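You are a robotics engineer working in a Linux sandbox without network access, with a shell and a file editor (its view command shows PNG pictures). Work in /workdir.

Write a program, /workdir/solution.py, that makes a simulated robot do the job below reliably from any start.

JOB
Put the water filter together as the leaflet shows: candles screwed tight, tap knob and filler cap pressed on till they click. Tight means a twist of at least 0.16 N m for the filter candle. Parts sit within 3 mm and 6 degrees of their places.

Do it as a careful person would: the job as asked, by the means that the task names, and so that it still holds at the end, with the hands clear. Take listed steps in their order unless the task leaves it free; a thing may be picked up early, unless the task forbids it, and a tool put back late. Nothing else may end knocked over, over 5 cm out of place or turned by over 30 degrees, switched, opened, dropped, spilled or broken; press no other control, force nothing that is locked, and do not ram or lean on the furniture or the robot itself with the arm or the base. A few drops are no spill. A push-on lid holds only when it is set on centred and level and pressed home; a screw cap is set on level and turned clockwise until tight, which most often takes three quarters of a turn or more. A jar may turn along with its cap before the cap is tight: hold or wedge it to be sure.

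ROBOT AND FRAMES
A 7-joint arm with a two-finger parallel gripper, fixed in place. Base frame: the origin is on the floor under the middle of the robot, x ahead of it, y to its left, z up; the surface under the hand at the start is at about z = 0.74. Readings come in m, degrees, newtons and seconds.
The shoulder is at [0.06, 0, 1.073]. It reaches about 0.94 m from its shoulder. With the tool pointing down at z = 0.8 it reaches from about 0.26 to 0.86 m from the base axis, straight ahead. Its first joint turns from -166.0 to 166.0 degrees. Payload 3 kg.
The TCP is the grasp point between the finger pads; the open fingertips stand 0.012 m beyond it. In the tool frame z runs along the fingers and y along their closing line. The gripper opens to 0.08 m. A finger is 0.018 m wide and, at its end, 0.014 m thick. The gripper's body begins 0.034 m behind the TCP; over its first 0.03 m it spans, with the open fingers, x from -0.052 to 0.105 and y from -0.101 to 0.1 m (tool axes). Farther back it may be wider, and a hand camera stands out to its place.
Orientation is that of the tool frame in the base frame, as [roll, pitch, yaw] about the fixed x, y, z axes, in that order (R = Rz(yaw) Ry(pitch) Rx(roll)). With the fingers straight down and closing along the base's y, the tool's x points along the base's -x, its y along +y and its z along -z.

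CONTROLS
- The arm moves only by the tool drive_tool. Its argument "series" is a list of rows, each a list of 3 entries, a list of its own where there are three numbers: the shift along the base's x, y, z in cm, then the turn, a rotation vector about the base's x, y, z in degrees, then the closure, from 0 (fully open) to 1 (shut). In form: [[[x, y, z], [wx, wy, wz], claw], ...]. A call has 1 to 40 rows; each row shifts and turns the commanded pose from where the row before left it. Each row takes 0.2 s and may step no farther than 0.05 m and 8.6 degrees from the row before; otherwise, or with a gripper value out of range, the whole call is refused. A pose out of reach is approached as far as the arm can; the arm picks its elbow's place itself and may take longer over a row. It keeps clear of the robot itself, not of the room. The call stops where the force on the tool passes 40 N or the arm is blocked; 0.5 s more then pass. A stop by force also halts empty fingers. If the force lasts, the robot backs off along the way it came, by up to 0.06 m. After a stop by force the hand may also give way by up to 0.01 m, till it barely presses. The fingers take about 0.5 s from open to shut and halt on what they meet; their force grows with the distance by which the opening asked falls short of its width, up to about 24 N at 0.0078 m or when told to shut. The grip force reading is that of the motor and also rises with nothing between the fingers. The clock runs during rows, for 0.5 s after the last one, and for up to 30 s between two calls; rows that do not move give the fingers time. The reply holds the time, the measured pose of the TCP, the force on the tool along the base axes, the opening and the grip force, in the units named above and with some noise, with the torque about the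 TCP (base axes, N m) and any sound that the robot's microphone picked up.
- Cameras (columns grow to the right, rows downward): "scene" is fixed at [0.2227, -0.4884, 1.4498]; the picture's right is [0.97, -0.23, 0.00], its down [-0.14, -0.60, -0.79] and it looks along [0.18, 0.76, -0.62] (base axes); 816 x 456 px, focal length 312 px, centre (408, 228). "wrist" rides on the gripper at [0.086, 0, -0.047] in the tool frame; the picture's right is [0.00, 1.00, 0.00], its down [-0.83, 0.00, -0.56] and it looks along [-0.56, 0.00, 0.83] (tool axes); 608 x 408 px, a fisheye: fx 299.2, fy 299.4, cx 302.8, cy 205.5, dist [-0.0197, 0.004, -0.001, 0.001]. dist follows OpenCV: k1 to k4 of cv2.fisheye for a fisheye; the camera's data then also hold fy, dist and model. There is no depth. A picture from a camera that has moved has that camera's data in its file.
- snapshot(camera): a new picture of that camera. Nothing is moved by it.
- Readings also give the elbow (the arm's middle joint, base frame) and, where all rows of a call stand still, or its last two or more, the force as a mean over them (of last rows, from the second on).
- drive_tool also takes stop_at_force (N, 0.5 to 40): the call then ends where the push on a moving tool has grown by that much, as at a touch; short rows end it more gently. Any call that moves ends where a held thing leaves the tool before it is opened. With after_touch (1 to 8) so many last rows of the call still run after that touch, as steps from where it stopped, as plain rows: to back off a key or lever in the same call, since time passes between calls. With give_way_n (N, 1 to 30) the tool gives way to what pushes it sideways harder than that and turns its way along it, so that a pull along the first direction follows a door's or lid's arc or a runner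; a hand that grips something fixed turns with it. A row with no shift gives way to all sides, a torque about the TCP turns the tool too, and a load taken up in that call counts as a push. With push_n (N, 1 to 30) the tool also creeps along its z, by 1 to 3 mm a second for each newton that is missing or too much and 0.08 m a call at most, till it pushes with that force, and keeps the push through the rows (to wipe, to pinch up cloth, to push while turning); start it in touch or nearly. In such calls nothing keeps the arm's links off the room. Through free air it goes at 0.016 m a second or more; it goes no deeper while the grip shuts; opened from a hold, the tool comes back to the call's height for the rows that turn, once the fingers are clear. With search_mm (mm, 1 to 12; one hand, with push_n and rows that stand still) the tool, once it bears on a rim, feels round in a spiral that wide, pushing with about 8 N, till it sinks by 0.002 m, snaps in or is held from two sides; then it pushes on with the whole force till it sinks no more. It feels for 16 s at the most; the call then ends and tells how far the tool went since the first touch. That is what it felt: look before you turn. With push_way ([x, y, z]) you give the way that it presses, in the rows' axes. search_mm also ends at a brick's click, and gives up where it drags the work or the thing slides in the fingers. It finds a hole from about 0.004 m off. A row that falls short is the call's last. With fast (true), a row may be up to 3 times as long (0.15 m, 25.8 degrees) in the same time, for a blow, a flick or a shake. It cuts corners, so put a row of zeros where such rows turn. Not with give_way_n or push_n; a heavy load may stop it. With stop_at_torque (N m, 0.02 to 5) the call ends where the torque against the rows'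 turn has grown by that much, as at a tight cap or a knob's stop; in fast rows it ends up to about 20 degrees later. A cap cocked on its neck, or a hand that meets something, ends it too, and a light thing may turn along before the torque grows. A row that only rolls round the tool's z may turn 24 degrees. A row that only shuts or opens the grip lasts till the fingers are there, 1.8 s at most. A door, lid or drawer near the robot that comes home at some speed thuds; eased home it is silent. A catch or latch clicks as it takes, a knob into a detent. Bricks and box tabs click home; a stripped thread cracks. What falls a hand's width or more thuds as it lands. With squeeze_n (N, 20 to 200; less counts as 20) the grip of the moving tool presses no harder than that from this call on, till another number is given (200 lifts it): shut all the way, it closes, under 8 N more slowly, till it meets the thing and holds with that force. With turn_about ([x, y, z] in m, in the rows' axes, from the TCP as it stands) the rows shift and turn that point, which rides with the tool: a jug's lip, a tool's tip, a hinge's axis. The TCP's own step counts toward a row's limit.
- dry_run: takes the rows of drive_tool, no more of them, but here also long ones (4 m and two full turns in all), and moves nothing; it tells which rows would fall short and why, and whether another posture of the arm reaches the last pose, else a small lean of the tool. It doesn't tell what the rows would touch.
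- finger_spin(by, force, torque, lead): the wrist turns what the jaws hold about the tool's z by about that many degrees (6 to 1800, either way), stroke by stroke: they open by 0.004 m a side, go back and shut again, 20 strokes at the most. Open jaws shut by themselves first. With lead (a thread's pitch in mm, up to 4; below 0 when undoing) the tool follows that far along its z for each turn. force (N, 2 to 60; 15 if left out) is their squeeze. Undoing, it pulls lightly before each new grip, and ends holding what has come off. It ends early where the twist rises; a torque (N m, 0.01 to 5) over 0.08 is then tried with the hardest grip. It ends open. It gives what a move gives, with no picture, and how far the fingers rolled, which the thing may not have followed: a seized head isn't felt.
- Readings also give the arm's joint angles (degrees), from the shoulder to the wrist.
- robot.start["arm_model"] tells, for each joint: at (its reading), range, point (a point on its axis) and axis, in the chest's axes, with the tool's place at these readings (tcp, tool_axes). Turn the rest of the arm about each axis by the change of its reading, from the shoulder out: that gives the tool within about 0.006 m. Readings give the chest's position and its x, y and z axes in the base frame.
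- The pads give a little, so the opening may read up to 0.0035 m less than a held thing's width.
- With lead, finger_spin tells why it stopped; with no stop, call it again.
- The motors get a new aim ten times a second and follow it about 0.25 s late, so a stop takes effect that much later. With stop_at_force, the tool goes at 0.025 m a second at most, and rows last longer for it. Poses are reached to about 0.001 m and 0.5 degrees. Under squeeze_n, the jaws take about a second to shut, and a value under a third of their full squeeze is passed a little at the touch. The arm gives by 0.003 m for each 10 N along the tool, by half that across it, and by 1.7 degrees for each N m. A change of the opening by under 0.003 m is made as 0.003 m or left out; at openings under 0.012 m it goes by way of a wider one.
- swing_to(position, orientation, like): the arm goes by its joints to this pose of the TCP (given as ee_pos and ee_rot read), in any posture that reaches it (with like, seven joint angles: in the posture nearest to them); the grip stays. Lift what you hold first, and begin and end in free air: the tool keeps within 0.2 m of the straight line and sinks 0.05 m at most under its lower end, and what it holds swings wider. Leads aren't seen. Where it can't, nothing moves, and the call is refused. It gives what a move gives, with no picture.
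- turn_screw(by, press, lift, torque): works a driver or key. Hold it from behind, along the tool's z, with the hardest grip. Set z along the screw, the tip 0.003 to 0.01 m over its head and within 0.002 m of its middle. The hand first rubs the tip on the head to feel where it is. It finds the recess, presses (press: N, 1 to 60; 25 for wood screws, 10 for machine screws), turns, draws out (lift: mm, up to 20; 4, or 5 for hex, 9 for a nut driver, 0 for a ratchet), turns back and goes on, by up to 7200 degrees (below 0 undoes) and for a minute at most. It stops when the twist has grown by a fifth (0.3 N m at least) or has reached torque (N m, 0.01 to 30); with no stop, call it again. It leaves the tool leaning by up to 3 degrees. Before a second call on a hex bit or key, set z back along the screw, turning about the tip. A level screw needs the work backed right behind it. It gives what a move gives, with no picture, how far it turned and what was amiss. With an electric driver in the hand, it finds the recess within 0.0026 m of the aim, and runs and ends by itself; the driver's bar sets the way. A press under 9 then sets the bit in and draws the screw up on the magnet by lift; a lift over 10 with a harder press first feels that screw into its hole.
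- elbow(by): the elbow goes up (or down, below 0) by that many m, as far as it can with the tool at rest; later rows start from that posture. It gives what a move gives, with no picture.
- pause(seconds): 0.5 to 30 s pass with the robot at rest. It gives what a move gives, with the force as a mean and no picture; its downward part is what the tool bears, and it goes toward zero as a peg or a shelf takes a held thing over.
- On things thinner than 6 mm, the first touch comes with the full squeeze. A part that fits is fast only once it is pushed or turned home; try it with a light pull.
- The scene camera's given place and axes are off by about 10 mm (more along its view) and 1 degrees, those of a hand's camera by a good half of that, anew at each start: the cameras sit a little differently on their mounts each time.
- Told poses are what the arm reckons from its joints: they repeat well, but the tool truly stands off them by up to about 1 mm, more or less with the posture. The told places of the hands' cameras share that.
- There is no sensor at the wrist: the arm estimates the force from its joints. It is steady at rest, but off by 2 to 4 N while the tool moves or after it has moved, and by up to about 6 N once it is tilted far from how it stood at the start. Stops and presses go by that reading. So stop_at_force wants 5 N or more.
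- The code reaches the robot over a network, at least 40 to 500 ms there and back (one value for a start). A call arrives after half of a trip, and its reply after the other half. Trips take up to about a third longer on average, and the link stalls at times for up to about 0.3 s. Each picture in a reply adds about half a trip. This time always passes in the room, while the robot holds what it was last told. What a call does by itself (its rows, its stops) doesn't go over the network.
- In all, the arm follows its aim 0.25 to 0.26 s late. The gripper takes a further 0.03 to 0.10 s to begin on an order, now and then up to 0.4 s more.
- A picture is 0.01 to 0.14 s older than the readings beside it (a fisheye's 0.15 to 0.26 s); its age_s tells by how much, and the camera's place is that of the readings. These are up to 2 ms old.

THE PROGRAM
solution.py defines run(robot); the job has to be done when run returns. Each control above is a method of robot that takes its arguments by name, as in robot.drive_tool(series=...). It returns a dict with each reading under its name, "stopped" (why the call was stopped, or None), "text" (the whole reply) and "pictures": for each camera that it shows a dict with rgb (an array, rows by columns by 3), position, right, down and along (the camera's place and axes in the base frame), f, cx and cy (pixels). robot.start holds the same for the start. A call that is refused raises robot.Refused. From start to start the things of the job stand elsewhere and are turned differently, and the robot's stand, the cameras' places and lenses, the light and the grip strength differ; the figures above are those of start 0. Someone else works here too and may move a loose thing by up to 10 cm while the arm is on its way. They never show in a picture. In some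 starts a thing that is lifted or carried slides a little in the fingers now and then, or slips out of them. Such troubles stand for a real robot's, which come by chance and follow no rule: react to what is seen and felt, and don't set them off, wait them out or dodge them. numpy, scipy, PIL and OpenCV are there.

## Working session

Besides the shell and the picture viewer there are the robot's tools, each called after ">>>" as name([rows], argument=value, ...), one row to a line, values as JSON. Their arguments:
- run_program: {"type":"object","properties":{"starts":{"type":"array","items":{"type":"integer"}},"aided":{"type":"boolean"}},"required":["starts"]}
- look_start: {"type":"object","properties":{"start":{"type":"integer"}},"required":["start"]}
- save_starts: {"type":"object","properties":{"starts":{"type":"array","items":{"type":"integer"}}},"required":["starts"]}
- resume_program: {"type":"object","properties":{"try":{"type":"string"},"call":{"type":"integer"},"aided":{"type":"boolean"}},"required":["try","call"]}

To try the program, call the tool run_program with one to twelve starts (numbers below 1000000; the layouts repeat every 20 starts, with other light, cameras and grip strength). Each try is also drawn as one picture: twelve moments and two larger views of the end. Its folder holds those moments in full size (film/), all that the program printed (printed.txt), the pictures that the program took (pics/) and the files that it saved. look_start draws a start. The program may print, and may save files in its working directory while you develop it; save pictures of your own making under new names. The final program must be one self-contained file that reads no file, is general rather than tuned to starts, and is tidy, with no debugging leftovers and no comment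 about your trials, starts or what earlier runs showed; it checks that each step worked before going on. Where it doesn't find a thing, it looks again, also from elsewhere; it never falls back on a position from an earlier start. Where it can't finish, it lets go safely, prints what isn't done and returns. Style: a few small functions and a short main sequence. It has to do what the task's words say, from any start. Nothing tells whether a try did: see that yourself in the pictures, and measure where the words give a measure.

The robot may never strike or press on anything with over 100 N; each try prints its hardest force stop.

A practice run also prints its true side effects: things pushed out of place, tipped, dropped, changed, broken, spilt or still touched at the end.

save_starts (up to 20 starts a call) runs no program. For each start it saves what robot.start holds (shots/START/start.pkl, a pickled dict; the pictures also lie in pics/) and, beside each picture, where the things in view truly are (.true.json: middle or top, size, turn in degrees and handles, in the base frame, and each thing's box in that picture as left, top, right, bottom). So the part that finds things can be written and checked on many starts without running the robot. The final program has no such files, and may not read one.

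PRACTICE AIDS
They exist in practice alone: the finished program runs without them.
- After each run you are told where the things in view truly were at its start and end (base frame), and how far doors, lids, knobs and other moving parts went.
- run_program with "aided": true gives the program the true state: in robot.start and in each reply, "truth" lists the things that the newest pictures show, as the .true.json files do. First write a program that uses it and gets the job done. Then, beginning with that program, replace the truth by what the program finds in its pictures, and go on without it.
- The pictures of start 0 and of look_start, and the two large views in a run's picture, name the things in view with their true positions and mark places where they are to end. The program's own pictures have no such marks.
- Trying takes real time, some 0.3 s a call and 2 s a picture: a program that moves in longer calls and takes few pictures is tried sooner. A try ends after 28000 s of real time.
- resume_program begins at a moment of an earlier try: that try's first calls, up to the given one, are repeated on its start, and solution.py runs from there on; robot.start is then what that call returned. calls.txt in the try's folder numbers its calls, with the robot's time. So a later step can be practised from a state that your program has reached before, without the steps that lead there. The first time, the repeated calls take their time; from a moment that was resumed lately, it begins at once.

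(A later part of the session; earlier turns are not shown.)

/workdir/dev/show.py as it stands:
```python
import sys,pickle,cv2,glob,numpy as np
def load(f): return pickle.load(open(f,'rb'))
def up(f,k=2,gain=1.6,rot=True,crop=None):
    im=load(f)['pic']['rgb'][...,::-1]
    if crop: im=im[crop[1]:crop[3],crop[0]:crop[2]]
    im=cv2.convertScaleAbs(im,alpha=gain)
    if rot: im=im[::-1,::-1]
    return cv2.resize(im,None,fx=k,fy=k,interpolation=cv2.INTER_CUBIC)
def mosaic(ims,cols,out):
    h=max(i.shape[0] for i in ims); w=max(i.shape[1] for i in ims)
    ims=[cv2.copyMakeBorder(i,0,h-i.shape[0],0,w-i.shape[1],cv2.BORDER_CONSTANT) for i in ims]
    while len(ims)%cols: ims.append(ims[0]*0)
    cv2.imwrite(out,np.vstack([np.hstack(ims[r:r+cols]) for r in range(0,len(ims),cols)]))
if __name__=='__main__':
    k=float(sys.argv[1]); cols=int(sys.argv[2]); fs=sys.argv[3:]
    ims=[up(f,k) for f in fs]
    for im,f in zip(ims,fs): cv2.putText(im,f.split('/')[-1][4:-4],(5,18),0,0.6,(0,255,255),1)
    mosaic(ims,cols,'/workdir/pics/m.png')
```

View /workdir/pics/m.png

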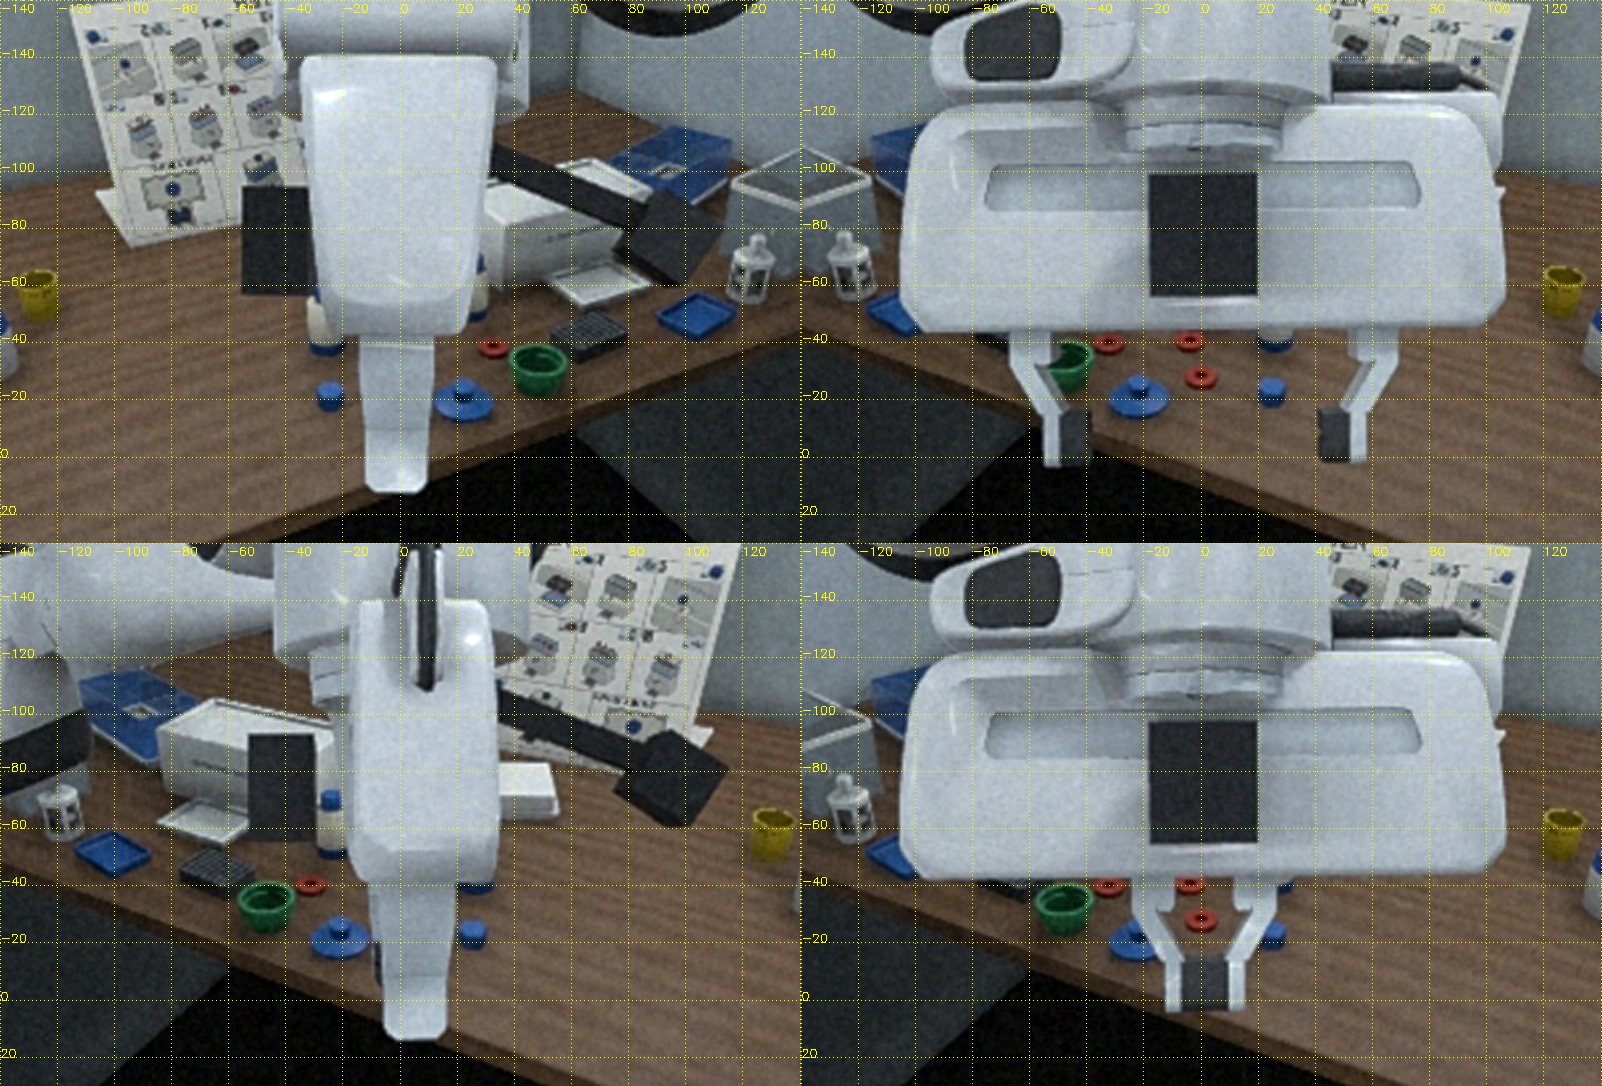

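```bash
cd /workdir; cat > dev/geo.py <<'E'
import numpy as np, cv2
from scipy.spatial.transform import Rotation

MM = 0.001
X, Y, Z = np.eye(3)


def pose(p=(0, 0, 0), turn=(0, 0, 0)):
    """A 4x4 frame from a place and a rotation vector in degrees."""
    T = np.eye(4)
    T[:3, :3] = Rotation.from_rotvec(turn, degrees=True).as_matrix()
    T[:3, 3] = p
    return T


def carry(T, points):
    return points @ T[:3, :3].T + T[:3, 3]


def unit(v):
    return v / (np.linalg.norm(v, axis=-1, keepdims=True) + 1e-12)


inv = np.linalg.inv


class Shell:
    """A profile (r, z) in mm, swept round a rectangle of half sizes `core`."""

    def __init__(self, profile, core=(0, 0), at=(0, 0, 0), turn=(0,0,0), clear=False, counts=None):
        self.frame = pose(np.array(at) * MM, turn)
        self.core, self.profile, self.clear = np.array(core) * MM, np.array(profile) * MM, clear
        self.counts = counts or {}
        self.edges = self.sample()
        self.low = self.profile.min(0) - MM
        size = np.ceil((self.profile.max(0) + MM - self.low) / (0.25 * MM)).astype(int)
        self.section = cv2.fillPoly(np.zeros(size[::-1], np.uint8), [np.int32((self.profile - self.low) / (0.25 * MM))], 1)

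    def count(self, key, length):
        return self.counts.setdefault(key, max(1, round(length / (3 * MM))))

    def ring(self, k, r):
        spots, outs = [], []
        arc = max(self.count(('a', k), abs(r) * np.pi / 2), 0 if self.core.any() else 5)
        for q, sign in enumerate(([1, 1], [-1, 1], [-1, -1], [1, -1])):
            corner = self.core * sign
            angles = (q + (np.arange(arc) + 0.5) / arc) * np.pi / 2
            if r > 0.5 * MM:
                outs += list(np.c_[np.cos(angles), np.sin(angles)]); spots += [corner] * arc
            out = np.array([-np.sin(q * np.pi / 2), np.cos(q * np.pi / 2)])
            if self.core.any():
                side = np.array([-out[1], out[0]]) * 2 * (self.core[q % 2] + min(r, 0))
                n = self.count(('s', k, q), np.linalg.norm(side))
                start = corner + min(r, 0) * np.array([out[1], -out[0]])
                spots += list(start + side * (np.arange(n)[:, None] + 0.5) / n); outs += [out] * n
        return np.reshape(spots, (-1, 2)), np.reshape(outs, (-1, 2))

    def sample(self):
        """Rows of point, tangent, the two face normals, and whether it's a crease."""
        P = self.profile; rows = []
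        step = unit(np.roll(P, -1, 0) - P); normal = np.c_[step[:, 1], -step[:, 0]]
        def lift(out, n): return np.c_[out * n[0], np.full(len(out), n[1])]
        for k, (r, z) in enumerate(P):
            if r <= -self.core.min() + 0.2 * MM: continue
            spot, out = self.ring(k, r)
            rows.append(np.c_[spot + r * out, np.full(len(out), z), -out[:, 1], out[:, 0], 0 * out[:, 0],
                              lift(out, normal[k - 1]), lift(out, normal[k]),
                              np.full(len(out), normal[k - 1] @ normal[k] < 0.9)])
            r2, z2 = P[(k + 1) % len(P)]
            if abs(z2 - z) > 3 * MM and normal[k, 0] > 0.5 and min(r, r2) > -0.01*MM:
                n = self.count(('g', k), abs(z2 - z)); m = 48 if r > 8 * MM else 24
                a = (np.arange(m) + 0.5) * 2 * np.pi / m
                out, o1, o2 = (np.c_[np.cos(a + d), np.sin(a + d)] for d in (0, -np.pi / m, np.pi / m))
                for f in (np.arange(n) + 0.5) / n:
                    rows.append(np.c_[self.core * np.sign(out) + (r + f * (r2 - r)) * out, np.full(m, z + f * (z2 - z)),
                                      lift(out, step[k]), lift(o1, normal[k]), lift(o2, normal[k]), np.zeros(m)])
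        rows = np.vstack(rows)
        R = self.frame[:3, :3]
        return np.c_[carry(self.frame, rows[:, :3]), rows[:, 3:6] @ R.T, rows[:, 6:9] @ R.T, rows[:, 9:12] @ R.T, rows[:, 12]]

    def holds(self, points):
        p = carry(inv(self.frame), points)
        d = np.abs(p[..., :2]) - self.core
        r = np.hypot(*np.moveaxis(np.maximum(d, 0), -1, 0)) + np.minimum(d.max(-1), 0)
        i = np.clip((r - self.low[0]) / (0.25 * MM), 0, self.section.shape[1] - 1).astype(int)
        j = np.clip((p[..., 2] - self.low[1]) / (0.25 * MM), 0, self.section.shape[0] - 1).astype(int)
        return self.section[j, i] > 0
E
cat > dev/meas.py <<'E'
import sys,glob,pickle; sys.path.insert(0,'/workdir/dev')
from geo import *
from show import mosaic
from scipy.optimize import least_squares
class View:
    def __init__(s,pic,mount):
        M=np.array([pic['right'],pic['down'],pic['along']]).T; u,_,v=np.linalg.svd(M)
        T=np.eye(4); T[:3,:3]=u@v; T[:3,3]=pic['position']; s.told=T; s.cam=T@pose(mount[:3]*MM,mount[3:6]); s.pic=pic
        s.im=cv2.GaussianBlur(pic['rgb'].astype('f4'),(0,0),0.6)
    def project(s,P):
        q=carry(inv(s.cam),P); r=np.hypot(q[...,0],q[...,1])+1e-12; t=np.arctan2(r,q[...,2]); k=s.pic['dist']; t2=t*t
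        d=t*(1+t2*(k[0]+t2*(k[1]+t2*(k[2]+t2*k[3]))))/r
        return np.stack([s.pic['f']*d*q[...,0]+s.pic['cx'],s.pic['fy']*d*q[...,1]+s.pic['cy']],-1)
def visible(shells,T,v):
    E=np.vstack([s.edges for s in shells]); c=carry(inv(T),v.cam[:3,3]); d=unit(c-E[:,:3])
    f1=(E[:,6:9]*d).sum(1)>0; f2=(E[:,9:12]*d).sum(1)>0
    ok=(f1!=f2)|(f1&f2&(E[:,12]>0)); idx=np.flatnonzero(ok)
    pts=E[idx,None,:3]+0.5*MM*unit(E[idx,6:9]+E[idx,9:12])[:,None]+d[idx,None]*np.arange(0.5,150,1.2)[:,None]*MM
    hid=np.zeros(len(idx),bool)
    for s in shells:
        if not s.clear: hid|=s.holds(pts).any(1)
    idx=idx[~hid]; uv=v.project(carry(T,E[idx,:3]))
    m=(uv[:,0]>8)&(uv[:,0]<600)&(uv[:,1]>8)&(uv[:,1]<400)&(np.hypot(uv[:,0]-303,uv[:,1]-205)<300)&~((uv[:,1]>295)&(abs(abs(uv[:,0]-303)-175)<80))
    return idx[m]
def search(v,uv,n,D):
    d=np.arange(-D-1.5,D+1.6,0.5); g=(uv[:,None]+n[:,None]*d[:,None]).astype('f4')
    t=np.c_[-n[:,1],n[:,0]].astype('f4')[:,None]
    I=sum(cv2.remap(v.im,g+o*t,None,cv2.INTER_LINEAR) for o in(-1,0,1))/3
    S=np.linalg.norm(I[:,2:]-I[:,:-2],axis=2); d=d[1:-1]
    pk=(S[:,1:-1]>=S[:,:-2])&(S[:,1:-1]>S[:,2:]); W=np.sqrt(S[:,1:-1])*pk*np.exp(-0.5*(d[1:-1]/D*1.3)**2)
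    k=W.argmax(1)+1; i=np.arange(len(k)); a,b,c=S[i,k-1],S[i,k],S[i,k+1]
    off=d[k]+0.25*(a-c)/np.minimum(a-2*b+c,-1e-6)
    w=np.clip((b/(I[i,k].mean(1)+15)-0.03)/0.08,0,1)*(W.max(1)>0)
    return np.where(w>0,off,0),w
def fitdims(make,par,T0,views,free=None,ranges=(5,4,3,2,2,1.5),prior=2.0,out=None,pad=25,k=3,posefree=True):
    keys=list(free if free is not None else par); base=make(par); counts=[s.counts for s in base]
    def build(x):
        sh=make({**par,**dict(zip(keys,x[4:]))},counts); return sh,T0@pose([x[0]*MM,x[1]*MM,0],[0,0,x[2]])
    x=np.r_[0,0,0,0,[par[q] for q in keys]].astype(float); x0=x.copy()
    for it,D in enumerate((8,6,4)+tuple(ranges)):
        sh,T=build(x); E=np.vstack([s.edges for s in sh]); P=carry(T,E[:,:3]); dP=[]
        for j in range(len(x)):
            y=x.copy(); y[j]+=0.02; s2,T2=build(y); P2=carry(T2,np.vstack([s.edges for s in s2])[:,:3])
            dP.append((P2-P)/0.02 if P2.shape==P.shape and not(it<3 and j>3) else P*0)
        A=[];B=[];W=[]
        for v in views:
            idx=visible(sh,T,v)
            if len(idx)<5: continue
            uv=v.project(P[idx]); t=unit(v.project(P[idx]+1e-4*E[idx,3:6]@T[:3,:3].T)-uv); n=np.c_[-t[:,1],t[:,0]]
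            off,w=search(v,uv,n,D)
            A.append(np.array([((v.project(P[idx]+0.01*q[idx])-uv)*n).sum(1)/0.01 for q in dP]).T); B.append(off); W.append(w)
        A=np.vstack(A);B=np.concatenate(B);W=np.concatenate(W); dx=x*0
        pr=np.r_[0.01,0.01,0.01,1,np.full(len(keys),1/prior**2)]
        for _ in range(8):
            w=W/(1+((B-A@dx)/(0.25*D))**2); H=A.T@(A*w[:,None])+np.diag(pr); dx=np.linalg.solve(H,A.T@(w*B)-pr*(x-x0))
        x+=dx
    sd=np.sqrt(np.diag(inv(H))); sh,T=build(x)
    print('pos',np.round(T[:3,3],4),'yaw %.2f'%np.degrees(np.arctan2(T[1,0],T[0,0])),'med %.2f'%np.median(abs(B[W>0.5])),'n',len(B))
    print(', '.join('%s=%.2f%s'%(q,a,'?' if s>0.3 else '') for q,a,s in zip(keys,x[4:],sd[4:])))
    return overlay(sh,T,views,pad,k),T
def overlay(sh,T,views,pad=25,k=3):
    ims=[]; E=np.vstack([s.edges for s in sh])
    for v in views:
        idx=visible(sh,T,v)
        if len(idx)<5: continue
        uv=v.project(carry(T,E[idx,:3])); lo=np.maximum(uv.min(0)-pad,0).astype(int); hi=(uv.max(0)+pad).astype(int)
        im=v.pic['rgb'][lo[1]:hi[1],lo[0]:hi[0],::-1]; im=cv2.resize((255*(im/220.).clip(0,1)**0.7).astype('u1'),None,fx=k,fy=k,interpolation=cv2.INTER_CUBIC)
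        for p in (uv-lo+0.5)*k-0.5: cv2.circle(im,(int(p[0]*16),int(p[1]*16)),14,(0,0,255),-1,cv2.LINE_AA,4)
        ims.append(im[::-1,::-1].copy())
    return ims
def loadrun(run):
    m=np.load(run+'/calib.npy'); return [View(pickle.load(open(f,'rb'))['pic'],m) for f in sorted(glob.glob(run+'/snap*.pkl'))]
def maker(fn):
    def make(p,counts=None):
        specs=fn(type('P',(),p))
        return [Shell(counts=counts[i] if counts else None,**s) for i,s in enumerate(specs)]
    return make
E
cat > dev/m1.py <<'E'
from meas import *
V=loadrun('/workdir/runs/004_start4')
def S(profile,**k): return dict(profile=profile,**k)
def at(x,y,yaw=0): return pose([x,y,0.74],[0,0,yaw])
ims=[]
def go(name,fn,par,T,vs,show=(0,2),**k):
    print(name); o,T=fitdims(maker(fn),par,T,[V[i] for i in vs],**k); ims.extend(o[i] for i in show)
go('washer',lambda p:[S([(p.r,0),(p.R,0),(p.R,p.h),(p.r,p.h)])],dict(r=6.7,R=16,h=8),at(.599,.304),[27,28,24,26,20],k=3,pad=8,show=(0,))
go('knob',lambda p:[S([(0,0),(p.R,0),(p.R,p.h1),(p.r,p.h),(0,p.h)])],dict(r=11,R=12.3,h1=16.5,h=18),at(.696,.236),[24,25,26],k=3,pad=8,show=(2,))
go('candle',lambda p:[S([(0,0),(p.R0,0),(p.R0,p.z0),(p.R1,p.z0+.01),(p.R1,p.z1),(p.R2,p.z2),(p.Rk,p.z2),(p.Rk,p.z3),(p.Rt,p.h),(0,p.h)])],dict(R0=20,z0=12,R1=19,z1=54,R2=16.5,z2=58,Rk=12.5,z3=73,Rt=11.5,h=74),at(.652,.347),[29,30,31,27,24],k=2.5,pad=8,show=(0,1))
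go('cap',lambda p:[S([(0,0),(p.R0,0),(p.R0,p.z0),(p.R,p.z0),(p.R,p.z1),(p.r0,p.z2),(p.r1,p.z3),(p.r2,p.h),(0,p.h)])],dict(R0=23,z0=8,R=28,z1=10,r0=9,z2=14,r1=10.5,z3=27,r2=9,h=29),at(.549,.254),[18,19,20,27,7],k=3,pad=8)
go('sieve',lambda p:[S([(0,0),(p.R0,0),(p.R1,p.z0),(p.R,p.z0),(p.R,p.h),(p.r,p.h),(p.r,p.z1),(p.r1,p.z2),(p.r2,p.z3),(0,p.z3)])],dict(R0=20,R1=21,z0=20,R=28.5,h=31,r=24.5,z1=23,r1=20,z2=21,r2=18,z3=2),at(.459,.313),[15,16,17,7,14],k=3,pad=8)
go('cartridge',lambda p:[S([(0,0),(p.R,0),(p.R,p.z0),(p.R1,p.z1),(p.r0,p.z1),(p.r1,p.z2),(p.r2,p.h),(0,p.h)])],dict(R=22,z0=54,R1=18.5,z1=58,r0=7,r1=7.5,z2=75,r2=6,h=77),at(.258,.52),[21,22,23,39,7],k=2.5,pad=8)
go('dish',lambda p:[S([(-p.b,0),(p.c,0),(p.c,p.h),(p.c-p.t,p.h),(p.c-p.t,p.f),(-p.b,p.f)],core=(p.a,p.b))],dict(a=34,b=22,c=6,h=14,t=2.5,f=2),at(.334,.459,-23),[9,10,11,7,8],k=2.5,pad=8,show=(0,1))
go('grid',lambda p:[S([(p.c-p.t,0),(p.c,0),(p.c,p.h),(p.c-p.t,p.h)],core=(p.a,p.b))],dict(a=32,b=20,c=4,h=19,t=2.5),at(.395,.371,-38),[12,13,14,7],k=2.5,pad=8,show=(0,1))
mosaic(ims,4,'/workdir/pics/m.png')
E
cd dev; time python3 m1.py
```

```text
washer
pos [0.599  0.3031 0.74  ] yaw 3.41 med 0.25 n 336
r=6.61, R=15.59, h=7.94
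knob
pos [0.6958 0.2352 0.74  ] yaw -3.77 med 0.60 n 199
r=11.31, R=13.25, h1=15.97?, h=18.13
candle
pos [0.6522 0.3463 0.74  ] yaw 5.16 med 0.29 n 1012
R0=19.14, z0=14.05, R1=19.02, z1=53.97, R2=15.97, z2=58.43, Rk=12.28, z3=71.82?, Rt=10.58, h=74.29
cap
pos [0.5481 0.2535 0.74  ] yaw -1.64 med 0.17 n 642
R0=22.00, z0=10.41, R=27.97, z1=10.39, r0=8.92, z2=13.36, r1=10.95, z3=27.35, r2=8.97, h=29.42
sieve
pos [0.4581 0.3124 0.74  ] yaw -0.09 med 0.20 n 1160
R0=20.35, R1=24.05?, z0=20.41, R=27.97, h=31.30, r=24.04, z1=23.32, r1=20.39, z2=23.22, r2=18.24, z3=3.98?
cartridge
pos [0.2573 0.5192 0.74  ] yaw -9.88 med 0.26 n 924
R=22.16, z0=52.16, R1=18.05, z1=56.26, r0=7.00, r1=8.06, z2=73.78?, r2=5.98, h=77.22
dish
pos [0.3336 0.4578 0.74  ] yaw -22.58 med 0.29 n 1322
a=33.28, b=21.31, c=6.40, h=14.13, t=2.35, f=0.61
grid
pos [0.3949 0.3708 0.74  ] yaw -37.92 med 0.23 n 901
a=31.52, b=19.47, c=4.71, h=19.24, t=3.12
real	0m3.393s
user	0m3.120s
sys	0m0.321s
```

View /workdir/pics/m.png

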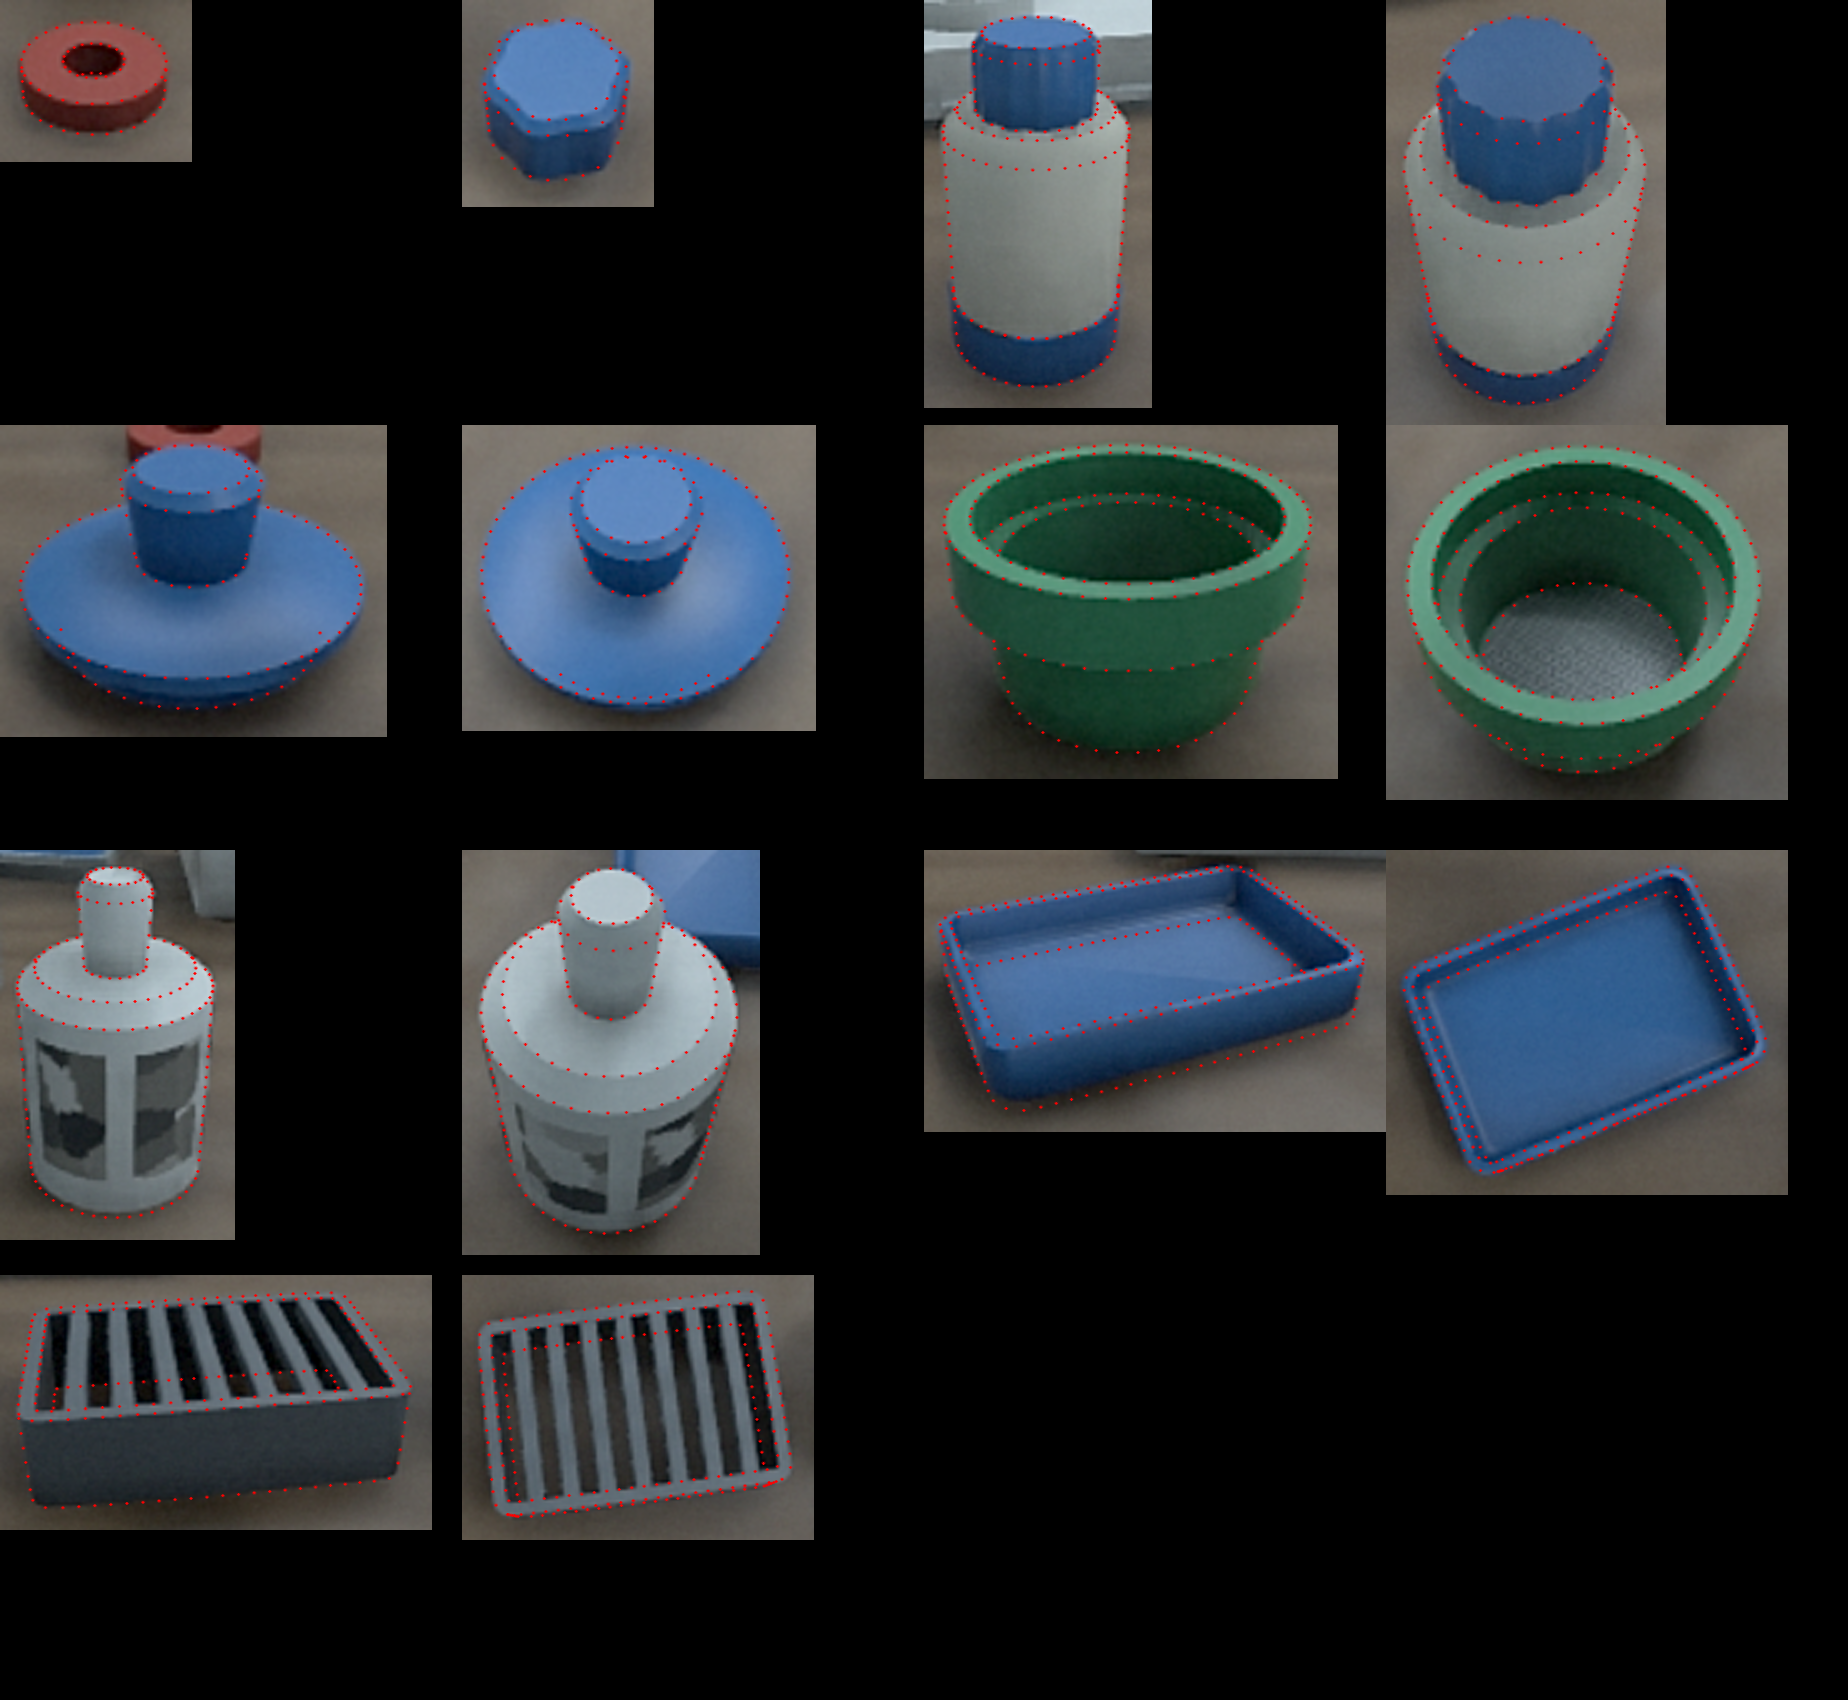

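```bash
cd /workdir/dev; cat > m2.py <<'E'
from meas import *
V=loadrun('/workdir/runs/004_start4')
def S(profile,**k): return dict(profile=profile,**k)
def at(x,y,yaw=0): return pose([x,y,0.74],[0,0,yaw])
ims=[]
def go(name,fn,par,T,vs,show=(0,2),**k):
    print(name); o,T=fitdims(maker(fn),par,T,[V[i] for i in vs],**k); ims.extend(o[i] for i in show)
go('stand',lambda p:[S([(-p.b,p.z0),(p.c,p.z0),(p.c,p.h),(p.c-p.t,p.h),(p.c-p.t,p.f),(-p.b,p.f)],core=(p.a,p.b)),
   S([(-p.tb,p.z0),(p.tw,p.z0),(p.tw,p.th),(0,p.th),(0,p.tf),(-p.tb,p.tf)],core=(p.ta,p.tb),at=(0,p.ty,0))],
   dict(a=99,b=49,c=9,z0=2,h=91,t=8.9,f=83,ta=41,tb=29,tw=9,th=12,tf=5,ty=-97),at(.488+.039*.707,.544+.039*.707,-45),[3,4,5,6,7,8,9,12],k=1.7,pad=8,show=(0,2,4))
go('lower',lambda p:[S([(p.c-p.t,p.z1),(p.c,p.z1),(p.c,p.h),(p.c-p.t,p.h)],core=(p.a,p.b)),
   S([(-p.b,0),(p.c0,0),(p.c1,p.z1),(-p.b,p.z1)],core=(p.a,p.b),clear=True),
   S([(p.rr,p.rz0),(p.rR,p.rz0),(p.rR,p.rz),(p.rr,p.rz)],at=(0,p.ry,0)),
   S([(0,p.t0),(p.tr0,p.t0),(p.tR,p.t1),(p.tR,p.t2),(p.sr,p.t2),(p.sr,p.s1),(p.sr2,p.s2),(0,p.s2)],at=(0,p.ty,0)),
   S([(0,0),(p.fR,0),(p.fR,p.fl),(p.pr,p.fl),(p.pr,42),(0,42)],at=(0,-48,p.pz),turn=(90,0,0))],
   dict(a=92,b=42,c=6,c0=6,c1=6,t=3,z1=92,h=100,rr=23,rR=25.5,rz0=3,rz=11,ry=0,t0=5,tr0=6,tR=11,t1=15,t2=36,sr=4,s1=46,sr2=3,s2=48,ty=-97,fR=12,fl=4,pr=7.5,pz=27),at(.222+.03*.559,.682+.03*.829,-34),[35,36,37,38,39,40,41,44,45],k=1.7,pad=8,show=(0,1,3))
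go('upper',lambda p:[S([(p.c-p.t,p.z1),(p.c,p.z1),(p.c,p.h),(p.c-p.t,p.h)],core=(p.a,p.b)),
   S([(-p.b,0),(p.c0,0),(p.c0,p.z0),(p.cf,p.z0),(p.cf,p.z1),(p.ci,p.z1),(p.ci,p.f),(-p.b,p.f)],core=(p.a,p.b))]+
   [S([(0,p.f),(p.sr,p.f),(p.sr,p.s1),(p.sr2,p.s2),(0,p.s2)],at=(i*p.sx,0,0)) for i in(-1,0,1)],
   dict(a=92,b=42,c=6,t=2.5,z1=12,h=76,c0=2.5,z0=8,cf=8.5,ci=-0.5,f=3,sr=5,s1=20,sr2=4,s2=22,sx=58),at(.394,.783,-59),[43,44,45,4,3,6],k=2.2,pad=8,show=(0,2,3))
go('cover',lambda p:[S([(p.c0-2,0),(p.c0,0),(p.c0,p.z0),(p.cf,p.z0),(p.cf,p.z1),(p.c0-2,p.z1)],core=(p.a,p.b)),
   S([(-p.bb,p.z1),(0.1,p.z1),(0.1,p.z2),(-p.bb,p.z2)],core=(p.aa,p.bb)),
   S([(p.r,p.z2),(p.R,p.z2),(p.R,p.h),(p.r,p.h)])],
   dict(a=92,b=42,c0=2.5,z0=8,cf=8.5,z1=11,aa=97,bb=47,z2=32,r=21.5,R=26,h=44),at(.782,.454,-47),[32,33,34,29,3,4,5],k=2,pad=8,show=(0,1,2))
mosaic(ims,3,'/workdir/pics/m.png')
E
time python3 m2.py
```

```text
stand
pos [0.5153 0.5713 0.74  ] yaw -45.01 med 0.40 n 5358
a=104.82, b=54.96, c=2.88, z0=4.42, h=90.71, t=8.94, f=83.90, ta=40.64, tb=29.16, tw=9.30, th=12.79, tf=7.22, ty=-97.37
lower
pos [0.2385 0.7063 0.74  ] yaw -34.32 med 0.33 n 6770
a=90.66, b=40.73, c=7.61, c0=6.60, c1=7.40, t=3.51, z1=92.05, h=100.27, rr=24.88, rR=27.08, rz0=2.38, rz=13.13, ry=-0.19, t0=4.84?, tr0=6.33?, tR=11.07, t1=16.21?, t2=38.24, sr=3.91, s1=45.73?, sr2=3.40, s2=47.52, ty=-97.11, fR=12.81, fl=4.37, pr=8.01, pz=25.07
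upper
pos [0.3939 0.7825 0.74  ] yaw -59.09 med 0.20 n 4994
a=90.45, b=40.36, c=7.79, t=3.01, z1=16.37, h=75.82, c0=3.81, z0=16.06?, cf=10.56, ci=0.99, f=2.89, sr=5.96, s1=19.84?, sr2=4.77, s2=23.50, sx=60.23
cover
pos [0.782  0.4526 0.74  ] yaw -46.60 med 0.33 n 3206
a=91.72, b=41.77, c0=2.50?, z0=7.61, cf=8.53, z1=11.10, aa=93.74, bb=43.81, z2=31.92, r=24.39, R=24.27, h=44.40
real	0m17.063s
user	0m19.118s
sys	0m0.987s
```

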